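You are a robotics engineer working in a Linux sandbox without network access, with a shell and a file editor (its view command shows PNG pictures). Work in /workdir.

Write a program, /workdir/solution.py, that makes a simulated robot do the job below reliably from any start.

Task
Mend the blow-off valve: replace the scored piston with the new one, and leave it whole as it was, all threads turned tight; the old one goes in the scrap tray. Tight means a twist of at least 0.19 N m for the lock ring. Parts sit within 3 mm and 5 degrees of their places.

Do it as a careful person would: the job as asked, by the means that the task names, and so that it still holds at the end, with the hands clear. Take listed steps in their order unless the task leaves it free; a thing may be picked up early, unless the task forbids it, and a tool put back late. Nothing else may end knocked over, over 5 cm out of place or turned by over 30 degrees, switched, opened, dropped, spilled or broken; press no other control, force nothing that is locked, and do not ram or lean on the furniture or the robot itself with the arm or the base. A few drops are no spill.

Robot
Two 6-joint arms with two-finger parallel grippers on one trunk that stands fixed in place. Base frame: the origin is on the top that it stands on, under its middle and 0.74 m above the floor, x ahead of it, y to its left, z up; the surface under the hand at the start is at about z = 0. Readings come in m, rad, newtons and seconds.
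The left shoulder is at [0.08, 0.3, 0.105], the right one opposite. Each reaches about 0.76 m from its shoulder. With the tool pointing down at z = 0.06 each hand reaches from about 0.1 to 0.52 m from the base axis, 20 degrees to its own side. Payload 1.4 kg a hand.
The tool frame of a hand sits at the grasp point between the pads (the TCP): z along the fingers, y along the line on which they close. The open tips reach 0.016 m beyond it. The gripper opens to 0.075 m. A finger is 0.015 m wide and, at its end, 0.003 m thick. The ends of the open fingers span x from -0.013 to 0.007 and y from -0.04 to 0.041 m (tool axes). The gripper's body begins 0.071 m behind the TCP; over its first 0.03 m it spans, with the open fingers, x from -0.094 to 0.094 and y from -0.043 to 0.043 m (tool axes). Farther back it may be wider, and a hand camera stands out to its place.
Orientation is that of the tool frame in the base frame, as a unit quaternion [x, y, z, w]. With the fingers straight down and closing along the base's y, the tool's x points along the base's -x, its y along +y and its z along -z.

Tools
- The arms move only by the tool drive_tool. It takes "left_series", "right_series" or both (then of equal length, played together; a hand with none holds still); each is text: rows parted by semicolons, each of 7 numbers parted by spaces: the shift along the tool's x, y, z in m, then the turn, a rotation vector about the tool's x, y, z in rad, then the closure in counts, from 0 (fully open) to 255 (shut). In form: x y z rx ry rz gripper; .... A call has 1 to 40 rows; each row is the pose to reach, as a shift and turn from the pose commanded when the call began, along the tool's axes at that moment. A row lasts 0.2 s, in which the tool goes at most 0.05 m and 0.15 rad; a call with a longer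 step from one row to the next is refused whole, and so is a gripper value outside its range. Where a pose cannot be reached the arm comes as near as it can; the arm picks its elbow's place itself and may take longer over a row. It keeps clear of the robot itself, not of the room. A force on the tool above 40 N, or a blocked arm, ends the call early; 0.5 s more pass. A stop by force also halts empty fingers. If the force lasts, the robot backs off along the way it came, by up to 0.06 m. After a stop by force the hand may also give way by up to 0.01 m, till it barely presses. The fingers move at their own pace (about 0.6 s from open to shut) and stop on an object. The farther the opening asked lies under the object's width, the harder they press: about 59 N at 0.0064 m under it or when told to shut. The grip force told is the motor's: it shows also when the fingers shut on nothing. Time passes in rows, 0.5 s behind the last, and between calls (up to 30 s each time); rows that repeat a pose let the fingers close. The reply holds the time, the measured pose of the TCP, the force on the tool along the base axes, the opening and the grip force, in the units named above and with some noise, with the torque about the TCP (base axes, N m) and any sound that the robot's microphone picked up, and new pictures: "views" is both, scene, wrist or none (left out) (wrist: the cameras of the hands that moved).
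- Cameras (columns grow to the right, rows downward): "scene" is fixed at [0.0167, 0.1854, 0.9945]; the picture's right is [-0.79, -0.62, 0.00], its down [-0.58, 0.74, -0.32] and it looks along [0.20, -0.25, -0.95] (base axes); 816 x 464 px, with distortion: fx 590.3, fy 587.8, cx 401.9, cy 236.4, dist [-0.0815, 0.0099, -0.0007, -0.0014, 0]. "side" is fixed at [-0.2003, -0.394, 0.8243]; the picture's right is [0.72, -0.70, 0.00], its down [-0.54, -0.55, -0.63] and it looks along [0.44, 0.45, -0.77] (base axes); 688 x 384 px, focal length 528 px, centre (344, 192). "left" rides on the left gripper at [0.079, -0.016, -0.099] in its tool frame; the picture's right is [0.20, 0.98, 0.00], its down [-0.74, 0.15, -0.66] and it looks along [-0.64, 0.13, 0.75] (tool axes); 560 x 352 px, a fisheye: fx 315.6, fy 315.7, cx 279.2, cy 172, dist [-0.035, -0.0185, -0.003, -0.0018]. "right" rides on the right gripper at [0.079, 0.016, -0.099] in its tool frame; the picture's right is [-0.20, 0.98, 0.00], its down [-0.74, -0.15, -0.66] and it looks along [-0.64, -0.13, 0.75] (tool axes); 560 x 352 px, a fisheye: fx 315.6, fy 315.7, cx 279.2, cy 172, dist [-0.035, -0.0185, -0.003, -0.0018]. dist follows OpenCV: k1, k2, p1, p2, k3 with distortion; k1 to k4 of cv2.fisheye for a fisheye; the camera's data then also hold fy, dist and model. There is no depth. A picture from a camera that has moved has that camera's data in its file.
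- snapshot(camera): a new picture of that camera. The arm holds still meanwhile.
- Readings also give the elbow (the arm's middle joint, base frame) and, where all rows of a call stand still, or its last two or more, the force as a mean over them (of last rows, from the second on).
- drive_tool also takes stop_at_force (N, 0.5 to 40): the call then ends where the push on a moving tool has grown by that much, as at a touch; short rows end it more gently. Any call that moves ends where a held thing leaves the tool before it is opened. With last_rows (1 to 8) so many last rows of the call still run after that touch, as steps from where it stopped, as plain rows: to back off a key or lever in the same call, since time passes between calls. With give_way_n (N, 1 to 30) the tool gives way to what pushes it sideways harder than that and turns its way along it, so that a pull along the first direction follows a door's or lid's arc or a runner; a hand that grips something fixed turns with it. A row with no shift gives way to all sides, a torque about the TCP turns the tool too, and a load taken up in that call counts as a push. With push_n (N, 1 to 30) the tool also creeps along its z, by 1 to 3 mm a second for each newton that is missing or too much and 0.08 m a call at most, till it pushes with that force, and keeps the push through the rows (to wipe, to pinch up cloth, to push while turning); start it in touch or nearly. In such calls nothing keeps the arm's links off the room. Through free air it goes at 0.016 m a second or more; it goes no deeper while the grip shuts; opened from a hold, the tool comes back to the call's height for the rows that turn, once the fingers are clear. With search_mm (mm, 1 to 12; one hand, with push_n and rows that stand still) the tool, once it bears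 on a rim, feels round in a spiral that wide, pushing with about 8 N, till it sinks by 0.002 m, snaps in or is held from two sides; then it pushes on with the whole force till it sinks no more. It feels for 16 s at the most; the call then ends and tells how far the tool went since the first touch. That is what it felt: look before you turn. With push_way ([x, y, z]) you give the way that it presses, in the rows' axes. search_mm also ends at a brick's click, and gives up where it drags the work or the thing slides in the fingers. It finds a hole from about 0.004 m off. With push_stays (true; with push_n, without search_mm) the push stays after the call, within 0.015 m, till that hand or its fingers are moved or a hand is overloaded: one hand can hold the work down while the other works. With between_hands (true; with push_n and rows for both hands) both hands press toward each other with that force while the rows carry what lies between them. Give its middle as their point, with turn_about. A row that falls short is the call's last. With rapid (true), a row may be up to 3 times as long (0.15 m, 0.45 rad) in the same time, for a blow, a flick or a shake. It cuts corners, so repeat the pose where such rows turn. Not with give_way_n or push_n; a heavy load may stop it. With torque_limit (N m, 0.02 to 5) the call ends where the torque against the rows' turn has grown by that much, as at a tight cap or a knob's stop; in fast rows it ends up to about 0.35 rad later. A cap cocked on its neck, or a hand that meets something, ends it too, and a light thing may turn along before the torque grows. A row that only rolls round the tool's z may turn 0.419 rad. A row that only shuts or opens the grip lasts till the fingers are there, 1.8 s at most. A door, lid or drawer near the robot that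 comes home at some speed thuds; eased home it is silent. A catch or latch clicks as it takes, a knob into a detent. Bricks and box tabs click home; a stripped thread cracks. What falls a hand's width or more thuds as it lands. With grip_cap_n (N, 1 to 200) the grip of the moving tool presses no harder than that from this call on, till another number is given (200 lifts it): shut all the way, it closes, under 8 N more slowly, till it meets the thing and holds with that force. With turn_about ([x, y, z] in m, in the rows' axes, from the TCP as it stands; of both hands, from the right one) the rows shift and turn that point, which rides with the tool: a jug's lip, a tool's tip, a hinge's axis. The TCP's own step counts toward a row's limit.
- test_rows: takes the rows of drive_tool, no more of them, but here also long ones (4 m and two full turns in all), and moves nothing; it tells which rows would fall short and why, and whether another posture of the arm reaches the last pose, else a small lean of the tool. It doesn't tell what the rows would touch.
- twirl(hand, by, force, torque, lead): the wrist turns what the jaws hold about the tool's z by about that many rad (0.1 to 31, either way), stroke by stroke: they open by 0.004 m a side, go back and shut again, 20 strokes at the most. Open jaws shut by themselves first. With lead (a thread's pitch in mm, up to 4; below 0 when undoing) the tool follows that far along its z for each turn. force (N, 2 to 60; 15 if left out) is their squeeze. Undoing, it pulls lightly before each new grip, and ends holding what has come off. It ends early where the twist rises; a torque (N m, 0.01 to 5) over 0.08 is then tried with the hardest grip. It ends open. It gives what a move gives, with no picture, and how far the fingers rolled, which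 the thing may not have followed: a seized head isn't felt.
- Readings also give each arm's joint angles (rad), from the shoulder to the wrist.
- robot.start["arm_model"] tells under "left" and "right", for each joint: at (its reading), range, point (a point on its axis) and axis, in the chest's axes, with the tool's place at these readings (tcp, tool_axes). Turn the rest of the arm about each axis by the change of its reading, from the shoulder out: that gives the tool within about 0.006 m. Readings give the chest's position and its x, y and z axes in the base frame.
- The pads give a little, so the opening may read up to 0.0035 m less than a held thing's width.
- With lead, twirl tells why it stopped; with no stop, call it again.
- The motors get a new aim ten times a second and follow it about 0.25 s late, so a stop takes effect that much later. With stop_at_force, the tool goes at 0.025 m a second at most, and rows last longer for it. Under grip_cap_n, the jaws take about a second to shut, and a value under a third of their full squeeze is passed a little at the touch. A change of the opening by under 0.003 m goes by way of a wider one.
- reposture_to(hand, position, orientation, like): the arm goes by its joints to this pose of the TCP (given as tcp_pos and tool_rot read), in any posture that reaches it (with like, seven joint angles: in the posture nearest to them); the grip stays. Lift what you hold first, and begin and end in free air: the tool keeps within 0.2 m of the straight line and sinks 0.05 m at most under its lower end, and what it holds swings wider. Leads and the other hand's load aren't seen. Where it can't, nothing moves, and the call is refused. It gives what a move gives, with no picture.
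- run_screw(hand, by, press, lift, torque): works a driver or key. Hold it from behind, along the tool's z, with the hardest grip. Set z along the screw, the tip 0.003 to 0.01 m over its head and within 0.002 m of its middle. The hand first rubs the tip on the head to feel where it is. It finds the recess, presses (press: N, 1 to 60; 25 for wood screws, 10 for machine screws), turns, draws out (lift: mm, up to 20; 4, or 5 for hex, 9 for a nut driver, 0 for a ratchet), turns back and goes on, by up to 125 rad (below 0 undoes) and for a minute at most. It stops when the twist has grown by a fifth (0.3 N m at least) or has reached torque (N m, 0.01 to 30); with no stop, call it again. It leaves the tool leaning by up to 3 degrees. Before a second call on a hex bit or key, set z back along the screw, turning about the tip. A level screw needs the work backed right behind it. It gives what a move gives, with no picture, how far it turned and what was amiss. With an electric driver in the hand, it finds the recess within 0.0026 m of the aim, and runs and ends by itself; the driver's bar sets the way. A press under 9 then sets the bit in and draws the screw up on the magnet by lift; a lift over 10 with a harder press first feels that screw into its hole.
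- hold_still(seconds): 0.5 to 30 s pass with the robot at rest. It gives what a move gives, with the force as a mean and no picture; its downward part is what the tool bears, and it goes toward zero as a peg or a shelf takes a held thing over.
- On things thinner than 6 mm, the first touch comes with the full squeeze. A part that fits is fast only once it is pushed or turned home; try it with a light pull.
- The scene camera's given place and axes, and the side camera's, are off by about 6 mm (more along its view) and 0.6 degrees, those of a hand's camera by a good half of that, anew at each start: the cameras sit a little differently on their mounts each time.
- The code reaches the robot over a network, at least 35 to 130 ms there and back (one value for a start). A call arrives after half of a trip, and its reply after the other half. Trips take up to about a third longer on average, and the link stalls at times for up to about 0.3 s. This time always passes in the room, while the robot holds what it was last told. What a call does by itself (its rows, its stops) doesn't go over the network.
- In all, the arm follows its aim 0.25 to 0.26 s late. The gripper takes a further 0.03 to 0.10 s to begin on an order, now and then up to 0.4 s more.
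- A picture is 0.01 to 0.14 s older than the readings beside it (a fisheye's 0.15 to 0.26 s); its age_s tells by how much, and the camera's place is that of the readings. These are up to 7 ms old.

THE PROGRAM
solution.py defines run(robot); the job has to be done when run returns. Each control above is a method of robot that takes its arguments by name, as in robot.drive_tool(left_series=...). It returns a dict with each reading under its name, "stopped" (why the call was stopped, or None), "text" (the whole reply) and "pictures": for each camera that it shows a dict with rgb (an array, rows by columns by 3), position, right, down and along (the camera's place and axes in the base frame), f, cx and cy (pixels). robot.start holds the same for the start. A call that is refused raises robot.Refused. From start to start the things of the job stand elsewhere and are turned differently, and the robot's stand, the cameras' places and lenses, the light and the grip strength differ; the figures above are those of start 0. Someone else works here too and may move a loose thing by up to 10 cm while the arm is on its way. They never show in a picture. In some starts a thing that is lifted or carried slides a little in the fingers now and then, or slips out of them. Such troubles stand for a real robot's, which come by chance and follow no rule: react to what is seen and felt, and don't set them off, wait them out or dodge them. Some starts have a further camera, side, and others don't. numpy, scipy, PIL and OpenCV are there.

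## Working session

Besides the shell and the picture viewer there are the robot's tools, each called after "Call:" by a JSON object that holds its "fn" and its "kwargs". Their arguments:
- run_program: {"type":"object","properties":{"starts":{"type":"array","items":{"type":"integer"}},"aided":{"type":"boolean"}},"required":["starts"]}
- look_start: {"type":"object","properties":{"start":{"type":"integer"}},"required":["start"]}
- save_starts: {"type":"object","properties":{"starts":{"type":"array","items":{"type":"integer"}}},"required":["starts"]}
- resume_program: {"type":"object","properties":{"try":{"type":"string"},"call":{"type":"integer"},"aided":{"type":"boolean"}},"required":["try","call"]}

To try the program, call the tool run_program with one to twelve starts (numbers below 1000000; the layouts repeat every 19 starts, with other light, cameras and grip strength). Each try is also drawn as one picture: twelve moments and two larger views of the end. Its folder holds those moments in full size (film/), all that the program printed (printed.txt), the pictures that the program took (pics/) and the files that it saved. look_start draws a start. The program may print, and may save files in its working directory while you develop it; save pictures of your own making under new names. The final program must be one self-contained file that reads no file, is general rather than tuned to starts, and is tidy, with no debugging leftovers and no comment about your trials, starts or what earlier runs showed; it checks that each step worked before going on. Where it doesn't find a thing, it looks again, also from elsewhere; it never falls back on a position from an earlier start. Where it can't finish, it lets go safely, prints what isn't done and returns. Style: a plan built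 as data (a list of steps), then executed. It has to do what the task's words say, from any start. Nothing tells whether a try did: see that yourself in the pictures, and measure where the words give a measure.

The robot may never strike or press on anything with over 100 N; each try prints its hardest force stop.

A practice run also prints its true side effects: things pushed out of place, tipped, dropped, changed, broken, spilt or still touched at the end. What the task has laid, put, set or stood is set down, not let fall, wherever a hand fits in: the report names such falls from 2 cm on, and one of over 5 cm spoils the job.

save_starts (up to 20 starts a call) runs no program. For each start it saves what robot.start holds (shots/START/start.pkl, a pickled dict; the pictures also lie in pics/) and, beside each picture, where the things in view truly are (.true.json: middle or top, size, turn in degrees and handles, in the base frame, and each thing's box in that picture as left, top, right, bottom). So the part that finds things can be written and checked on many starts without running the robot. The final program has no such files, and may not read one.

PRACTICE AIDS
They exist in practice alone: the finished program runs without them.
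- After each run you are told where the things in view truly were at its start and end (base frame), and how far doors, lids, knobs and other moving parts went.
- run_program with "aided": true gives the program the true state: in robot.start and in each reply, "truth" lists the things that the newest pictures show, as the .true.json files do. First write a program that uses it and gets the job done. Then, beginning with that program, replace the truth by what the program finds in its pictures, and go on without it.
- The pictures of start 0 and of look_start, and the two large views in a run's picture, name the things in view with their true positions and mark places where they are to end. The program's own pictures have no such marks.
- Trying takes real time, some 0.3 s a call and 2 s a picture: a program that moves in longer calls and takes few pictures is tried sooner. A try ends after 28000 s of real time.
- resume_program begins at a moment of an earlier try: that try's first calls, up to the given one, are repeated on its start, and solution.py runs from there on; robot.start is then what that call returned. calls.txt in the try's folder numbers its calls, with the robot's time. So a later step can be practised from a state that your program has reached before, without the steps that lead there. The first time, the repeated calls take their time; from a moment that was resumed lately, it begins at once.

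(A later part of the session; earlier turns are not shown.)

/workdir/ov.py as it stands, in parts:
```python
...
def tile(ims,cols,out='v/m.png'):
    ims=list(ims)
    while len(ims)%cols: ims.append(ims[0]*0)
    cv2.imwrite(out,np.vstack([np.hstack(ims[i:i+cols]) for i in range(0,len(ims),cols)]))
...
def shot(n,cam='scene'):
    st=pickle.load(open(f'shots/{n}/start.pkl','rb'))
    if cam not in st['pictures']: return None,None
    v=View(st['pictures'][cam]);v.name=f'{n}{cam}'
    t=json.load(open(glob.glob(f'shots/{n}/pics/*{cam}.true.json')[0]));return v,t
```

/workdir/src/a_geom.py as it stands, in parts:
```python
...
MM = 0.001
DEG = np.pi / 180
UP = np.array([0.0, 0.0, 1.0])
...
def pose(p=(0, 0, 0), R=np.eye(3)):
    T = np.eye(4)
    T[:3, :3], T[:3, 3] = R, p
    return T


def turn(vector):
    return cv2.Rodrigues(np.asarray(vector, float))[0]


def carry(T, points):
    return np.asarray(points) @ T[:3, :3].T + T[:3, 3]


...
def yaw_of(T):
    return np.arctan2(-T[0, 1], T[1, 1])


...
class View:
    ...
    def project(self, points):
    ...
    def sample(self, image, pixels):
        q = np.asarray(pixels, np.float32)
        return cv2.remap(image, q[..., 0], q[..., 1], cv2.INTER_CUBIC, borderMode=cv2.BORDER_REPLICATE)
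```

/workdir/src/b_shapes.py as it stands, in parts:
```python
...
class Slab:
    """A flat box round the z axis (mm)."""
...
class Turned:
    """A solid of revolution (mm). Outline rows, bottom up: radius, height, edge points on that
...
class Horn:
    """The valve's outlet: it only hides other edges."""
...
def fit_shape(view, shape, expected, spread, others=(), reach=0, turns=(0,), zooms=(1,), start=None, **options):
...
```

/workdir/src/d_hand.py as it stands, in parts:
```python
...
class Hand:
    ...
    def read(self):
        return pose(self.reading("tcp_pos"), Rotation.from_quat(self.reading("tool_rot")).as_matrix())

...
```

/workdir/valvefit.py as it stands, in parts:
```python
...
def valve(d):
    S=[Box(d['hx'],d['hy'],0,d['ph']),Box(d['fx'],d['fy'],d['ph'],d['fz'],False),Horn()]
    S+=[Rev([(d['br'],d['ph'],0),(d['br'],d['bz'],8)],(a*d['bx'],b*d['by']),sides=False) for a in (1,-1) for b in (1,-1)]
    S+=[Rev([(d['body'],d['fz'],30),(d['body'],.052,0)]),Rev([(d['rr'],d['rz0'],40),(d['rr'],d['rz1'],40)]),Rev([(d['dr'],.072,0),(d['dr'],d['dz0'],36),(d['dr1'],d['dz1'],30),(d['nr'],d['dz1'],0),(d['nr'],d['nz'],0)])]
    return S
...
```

View /workdir/v/m.png

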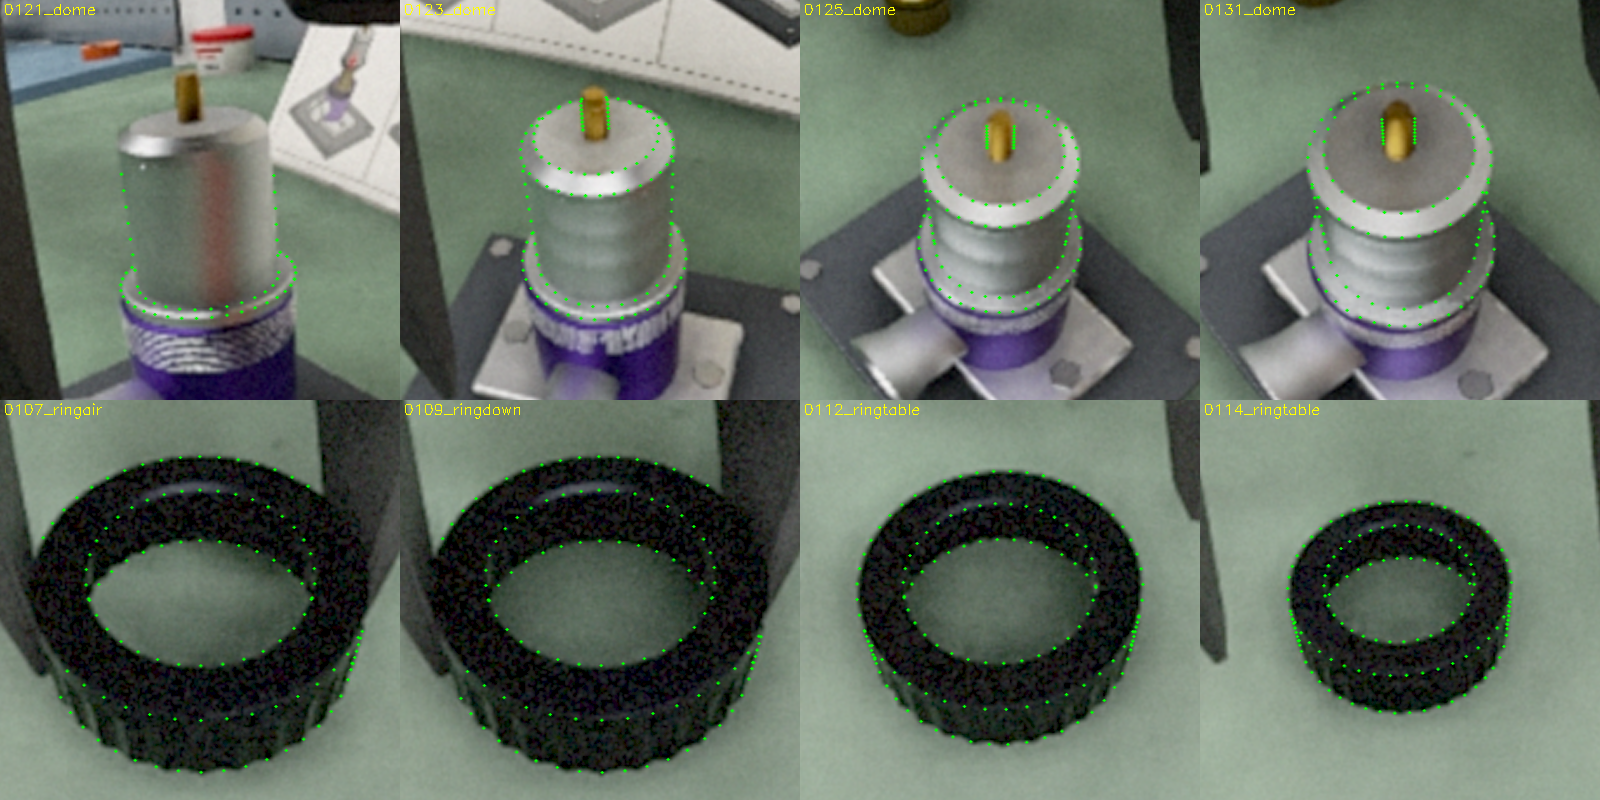

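```bash
cd /workdir && cat > src/c_parts.py <<'EOF'
# ---------------------------------------------------------------- the valve and its parts (mm)

BODY = [Slab(49.6, 64.6, 1, 9.6, 36, (9.6, 1)), Slab(24.3, 40.4, 9.6, 15.7, 18, (15.7,)), Horn(),
        *(Turned([(3.75, 9.6, 0), (3.75, 11.9, 8)], at=(41 * a, 56 * b), flank=0) for a in (1, -1) for b in (1, -1)),
        Turned([(22.3, 15.7, 30), (22.3, 49.4, 0)]),
        Turned([(22.5, 49.4, 30), (22.8, 61.5, 40)], bore=19.2, marks=[(19.2, 61.5, 40)])]
WHOLE = BODY + [Turned([(28.5, 52.5, 40), (28.5, 71.2, 40)]),
                Turned([(18.5, 71, 0), (18.5, 104.6, 36), (15, 108, 30), (3, 108, 0), (3, 119, 0)])]
TRAY = [Slab(65, 50, 29.9, 30, 30, (30,))]
TRAY_FLOOR = 0.004
PITCH = 0.0015


class Part:
    """A loose part, its origin in the middle of its underside. It is gripped `grip` above that,
    where it is `width` wide. On the valve it sits at height `home`, and on its way there it is
    lined up at each of the heights `gates`, the first of which is clear of the valve."""

    def __init__(self, name, tint, shape, width, grip, squeeze, home, gates, fill=0.6):
        self.name, self.tint, self.shape, self.squeeze, self.fill = name, tint, shape, squeeze, fill
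        self.width, self.grip, self.home, self.gates = width * MM, grip * MM, home * MM, np.array(gates) * MM
        self.outline = np.vstack([solid.outline[:, :2] for solid in shape])
        self.radius, self.height = self.outline.max(0)


PISTON = [Turned([(15.8, 0.5, 40), (15.8, 25.7, 40), (8, 25.8, 0), (8, 28.5, 0), (5.8, 28.6, 0), (5.8, 53.5, 16)], flank=10)]
RING = Part("lock ring", "dark",
            [Turned([(28.7, 0.5, 48), (28.7, 18.8, 48)], bore=23, marks=[(23, 0.5, 36)]),
             Turned([(28.7, 15, 0), (28.7, 18.8, 0)], bore=19.2, marks=[(19.2, 18.8, 36)])],
            57, 19, 25, 52, (124, 97), fill=0.5)
DOME = Part("dome", "grey",
            [Turned([(18.5, 0, 0), (18.5, 6, 0), (22.7, 6, 0), (22.7, 9.2, 40), (18.4, 9.2, 30), (18.5, 48.7, 36),
                     (15, 52, 30), (3, 52, 0), (3, 63, 0)])],
            36.5, 33, 20, 56, (105, 66), fill=0.3)
SEAT = Part("spring seat", "red", [Turned([(8, 0, 0), (8, 3, 0), (13.7, 3.1, 40), (13.7, 14.5, 40)])],
            27.3, 19.5, 10, 85, (92,))
SPRING = Part("spring", "yellow", [Turned([(12.2, 1, 40), (12.2, 32, 40)], bore=8.7, marks=[(8.7, 32, 30)], flank=12)],
              24.4, 28, 10, 56, (89, 63), fill=0.45)
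OLD_PISTON = Part("scored piston", "dark", PISTON, 11.3, 49, 25, 30, (67, 60))
NEW_PISTON = Part("new piston", "yellow", PISTON, 11.3, 49, 25, 30, (67, 60))


EOF
cat > src/c_spot.py <<'EOF'
# ---------------------------------------------------------------- finding things by colour and outline

MAT = np.array([0.37, 0.50, 0.39], np.float32)


def tints(view):
    """Masks by colour, once the light has been evened out on the green mat."""
    image = cv2.GaussianBlur(view.rgb.astype(np.float32) / 255, (0, 0), 0.9)
    hue, sat, value = cv2.split(cv2.cvtColor(image, cv2.COLOR_RGB2HSV))
    green = (abs(hue - 125) < 50) & (sat > 0.13) & (sat < 0.6) & (value > 0.2)
    if green.mean() > 0.02:
        hue, sat, value = cv2.split(cv2.cvtColor(image * MAT / np.median(image[green], 0), cv2.COLOR_RGB2HSV))
    masks = {"mat": (abs(hue - 128) < 35) & (sat > 0.15) & (sat < 0.5) & (value > 0.2),
             "red": (abs(hue - 180) > 162) & (sat > 0.5) & (value > 0.13),
             "yellow": (abs(hue - 47) < 24) & (sat > 0.5) & (value > 0.13),
             "grey": (sat < 0.15) & (value > 0.3),
             "white": (sat < 0.25) & (value > 0.68)}
    masks["dark"] = (value < 0.27) & ~masks["mat"] & ~masks["red"] & ~(masks["yellow"] & (value > 0.2))
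    masks["metal"] = ~(masks["mat"] | masks["red"] | masks["yellow"])
    return {name: mask & ~view.hidden for name, mask in masks.items()}


def disc(radius):
    return cv2.getStructuringElement(cv2.MORPH_ELLIPSE, (2 * int(radius) + 1,) * 2)


def patches(view, mask, level, close, thin):
    """The mask as seen from above on a level, with gaps closed and thin things dropped: the
    outline of each patch (m), largest first."""
    cell, corner = 0.002, np.array([-0.1, -0.65])
    x, y = np.meshgrid(np.arange(450) * cell + corner[0], np.arange(650) * cell + corner[1])
    uv = view.project(np.dstack([x, y, 0 * x + level])).astype(np.float32)
    plan = cv2.remap(mask.astype(np.uint8), uv[..., 0], uv[..., 1], cv2.INTER_NEAREST)
    plan = cv2.morphologyEx(plan, cv2.MORPH_CLOSE, disc(close / cell))
    plan = cv2.morphologyEx(plan, cv2.MORPH_OPEN, np.ones((int(thin / cell) + 1,) * 2, np.uint8))
    outlines = sorted(cv2.findContours(plan, cv2.RETR_EXTERNAL, cv2.CHAIN_APPROX_NONE)[0], key=cv2.contourArea)
    return [(outline[:, 0] * cell + corner).astype(np.float32) for outline in outlines[::-1]]


def oblong(outline):
    """The rectangle round an outline: its pose, with x along the long side, and its two sides."""
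    (x, y), sides, angle = cv2.minAreaRect(outline)
    return pose([x, y, 0], turn((angle + 90 * (sides[1] > sides[0])) * DEG * UP)), max(sides), min(sides)


def find_valve(view):
    best, masks = (0.42, None), tints(view)
    for outline in patches(view, masks["metal"], 0.01, 0.006, 0.05):
        T, length, breadth = oblong(outline)
        if 0.1 < length < 0.2 and 0.075 < breadth < 0.16:
            for yaw in np.arange(-2, 3) * 0.12 + np.pi / 2:
                fit, support, _ = fit_shape(view, WHOLE, T @ pose(R=turn(yaw * UP)), [0.02, 0.02, 1e-4, 1e-4, 1e-4, 0.1],
                                            reach=12, blurs=(1.5, 1, 0.7, 0.6))
                best = max(best, (support, fit), key=lambda pair: pair[0])
    if best[1] is None:
        return None
    mouth = np.array([[[-0.046, y, 0.044] for y in np.linspace(-0.008, 0.008, 5)]])
    return max(best[1], best[1] @ pose(R=turn(np.pi * UP)),
               key=lambda T: view.sample(view.image, view.project(carry(T, mouth))).mean())


def find_tray(view):
    for outline in patches(view, tints(view)["red"], 0.028, 0.006, 0.04):
        T, length, breadth = oblong(outline)
        if 0.115 < length < 0.165 and 0.085 < breadth < 0.135:
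            return fit_shape(view, TRAY, T, [0.01, 0.01, 1e-4, 1e-4, 1e-4, 0.05], blurs=(2.5, 1.5, 1))[0]
    return None


def find_leaflet(view):
    """The ends of the leaflet's lower edge."""
    for outline in patches(view, tints(view)["white"], 0, 0.008, 0.006):
        if cv2.contourArea(outline) > 0.015 and 0.22 < outline[:, 0].min() < 0.6:
            corners = cv2.approxPolyDP(cv2.convexHull(outline), 0.01, True)[:, 0]
            sides = [(a, b) for a, b in zip(corners, np.roll(corners, -1, 0)) if abs(a[1] - b[1]) > 0.2]
            if sides:
                return sorted(min(sides, key=lambda side: side[0][0] + side[1][0]), key=lambda end: end[1])
    return None


def silhouette(view, part, T):
    mask = np.zeros(view.hidden.shape, np.uint8)
    a = np.arange(16) * np.pi / 8
    circles = [view.project(carry(T, np.c_[r * np.cos(a), r * np.sin(a), 0 * a + z])) for r, z in part.outline]
    for pair in zip(circles, circles[1:]):
        cv2.fillConvexPoly(mask, cv2.convexHull(np.round(16 * np.vstack(pair)).astype(np.int32)), 1, shift=4)
    return mask


def coloured(view, mask, part, T):
    """The share of the part's outline that has its colour, and the share of a seam round it."""
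    inside = silhouette(view, part, T)
    seam = cv2.dilate(inside, disc(5)) > cv2.dilate(inside, disc(2))
    inside, seam = (inside > 0) & ~view.hidden, seam & ~view.hidden
    return mask[inside].sum() / max(inside.sum(), 30), mask[seam].sum() / max(seam.sum(), 30)


EOF
cat > t_scene.py <<'EOF'
exec(open('ov.py').read())
import time
ims=[]
for n in range(19):
  for cam in 'scene','side':
    v,t=shot(n,cam)
    if v is None: continue
    d={x['name']:x for x in shot(n)[1]['things']};t0=time.time()
    V=find_valve(v);T=find_tray(v);Lf=find_leaflet(v)
    print(n,cam,'%.1f'%(time.time()-t0),None if V is None else ((V[:2,3]-d['lock ring']['centre'][:2])*1e3,round(yaw_of(V)/DEG,1)),None if T is None else ((T[:2,3]-d['scrap tray']['centre'][:2])*1e3,round(yaw_of(T)/DEG)),None if Lf is None else np.array(Lf).ravel())
    if n in(0,2,3,9,10,13):
        m=tints(v);im=np.zeros(v.rgb.shape,np.uint8)
        for k,c in dict(mat=(0,120,0),grey=(130,130,130),white=(255,255,255),red=(0,0,255),yellow=(0,255,255),dark=(120,0,0)).items(): im[m[k]]=c
        ims.append(cv2.resize(im,(544,310),interpolation=cv2.INTER_AREA))
tile(ims,3)
EOF
python3 t_scene.py
```

```text
0 scene 2.7 (array([ 4.47, -9.16]), np.float64(-0.3)) (array([ 4.34, -8.96]), 90) [ 0.37 -0.21  0.44  0.21]
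0 side 2.3 (array([3.32, 4.73]), np.float64(-179.7)) None None
1 scene 1.4 (array([-10.05,  10.77]), np.float64(0.1)) (array([-10.79,  11.44]), 90) [ 0.29 -0.09  0.32  0.25]
1 side 2.0 (array([-5.16, -2.81]), np.float64(179.7)) (array([-7.99, -3.29]), 90) None
2 scene 1.4 (array([-1.93,  0.23]), np.float64(0.5)) (array([-0.9 ,  0.11]), 91) [ 0.33 -0.19  0.31  0.23]
2 side 2.2 (array([1.63, 7.36]), np.float64(0.1)) None [ 0.33 -0.11  0.32  0.24]
3 scene 3.2 (array([11.41,  9.61]), np.float64(0.1)) (array([11.34, 13.17]), 89) [ 0.44 -0.15  0.47  0.26]
3 side 1.0 (array([-330.42,  -88.94]), np.float64(0.1)) (array([-18.38,  11.66]), 91) [ 0.8  -0.53  0.53 -0.29]
4 scene 1.4 (array([-6.48,  9.88]), np.float64(-0.1)) (array([-7.57, 10.98]), 90) [ 0.45 -0.06  0.36  0.32]
4 side 2.3 (array([2.61, 4.36]), np.float64(0.2)) (array([0.24, 6.57]), 90) [ 0.8  -0.18  0.8   0.21]
5 scene 1.5 (array([-6.6, -6.9]), np.float64(-0.1)) (array([-7.22, -4.82]), 89) [ 0.44 -0.07  0.43  0.26]
5 side 2.3 (array([-10.96, -11.03]), np.float64(179.7)) (array([-12.95, -12.61]), 91) None
6 scene 2.8 (array([ 0.15, -4.43]), np.float64(0.2)) (array([-0.78, -4.26]), 90) [ 0.4  -0.16  0.41  0.26]
6 side 2.3 (array([-3.04,  6.25]), np.float64(179.9)) None None
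7 scene 1.5 (array([-8.55, -1.98]), np.float64(0.4)) (array([-6.42, -2.42]), 90) [ 0.48 -0.02  0.49  0.23]
7 side 1.2 (array([ 4.61, -4.46]), np.float64(-179.6)) None [ 0.8  -0.03  0.8   0.19]
8 scene 1.5 (array([  0.44, -14.93]), np.float64(0.4)) (array([  0.92, -12.96]), 91) [ 0.47 -0.07  0.42  0.27]
8 side 2.3 (array([-8.28, -7.58]), np.float64(179.9)) None [0.45 0.02 0.41 0.34]
9 scene 1.4 (array([-4.16, 15.92]), np.float64(-0.2)) (array([-5.6 , 19.22]), 90) [ 0.46 -0.27  0.43  0.15]
9 side 3.3 (array([ 5.85, -0.61]), np.float64(-180.0)) (array([ 5.1 , -0.76]), 90) [ 0.48 -0.3   0.45 -0.01]
10 scene 2.7 (array([-3.58, -0.2 ]), np.float64(0.5)) (array([-2.36,  2.54]), 90) [ 0.44 -0.1   0.47  0.29]
10 side 2.1 (array([ -7.93, -14.69]), np.float64(-179.4)) None [ 0.44 -0.03  0.46  0.29]
11 scene 2.2 (array([ 9.72, 15.95]), np.float64(0.2)) (array([ 9.62, 14.49]), 90) [ 0.47 -0.03  0.49  0.3 ]
11 side 1.0 (array([-3.13, -2.74]), np.float64(-0.3)) None [ 0.45 -0.04  0.47  0.31]
12 scene 1.2 (array([ 8.08, -1.79]), np.float64(-0.0)) (array([ 7.32, -2.82]), 89) [ 0.51 -0.12  0.48  0.28]
12 side 1.0 (array([-3.18, 10.65]), np.float64(-0.0)) None [ 0.51 -0.09  0.46  0.31]
13 scene 1.3 (array([ 2.34, 13.2 ]), np.float64(-0.1)) (array([ 3.13, 14.28]), 90) [ 0.43 -0.08  0.34  0.33]
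13 side 2.4 (array([10.65,  6.26]), np.float64(0.2)) None [ 0.37 -0.07  0.34  0.33]
14 scene 1.6 (array([-0.2 ,  5.23]), np.float64(0.1)) (array([-0.84,  7.45]), 90) [ 0.44 -0.35  0.37  0.04]
14 side 2.7 (array([ 6.39, -8.75]), np.float64(-0.3)) (array([ 3.92, -7.96]), 90) [ 0.46 -0.4   0.39  0.02]
15 scene 3.1 (array([ 4.99, -2.02]), np.float64(0.4)) (array([ 8.06, -1.32]), 90) [ 0.34 -0.12  0.43  0.22]
15 side 2.2 (array([-0.99, -4.69]), np.float64(-0.4)) (array([-4.6 , -6.74]), 90) [ 0.33 -0.12  0.45  0.28]
16 scene 2.7 (array([18.7 ,  5.22]), np.float64(0.7)) (array([19.51,  7.57]), 90) [ 0.46 -0.27  0.53  0.08]
16 side 0.1 None (array([ 2.47, -3.81]), 90) [ 0.44 -0.35  0.47 -0.08]
17 scene 1.4 (array([4.97, 8.41]), np.float64(-179.9)) (array([ 4.3 , 10.27]), 90) [ 0.49 -0.13  0.52  0.26]
17 side 0.1 None None [0.48 0.01 0.51 0.3 ]
18 scene 1.4 (array([-3.02, -9.61]), np.float64(-0.5)) (array([-5.52, -7.01]), 90) [ 0.4  -0.03  0.35  0.3 ]
18 side 2.2 (array([2.4 , 5.33]), np.float64(179.9)) (array([-0.03,  1.52]), 90) None
```

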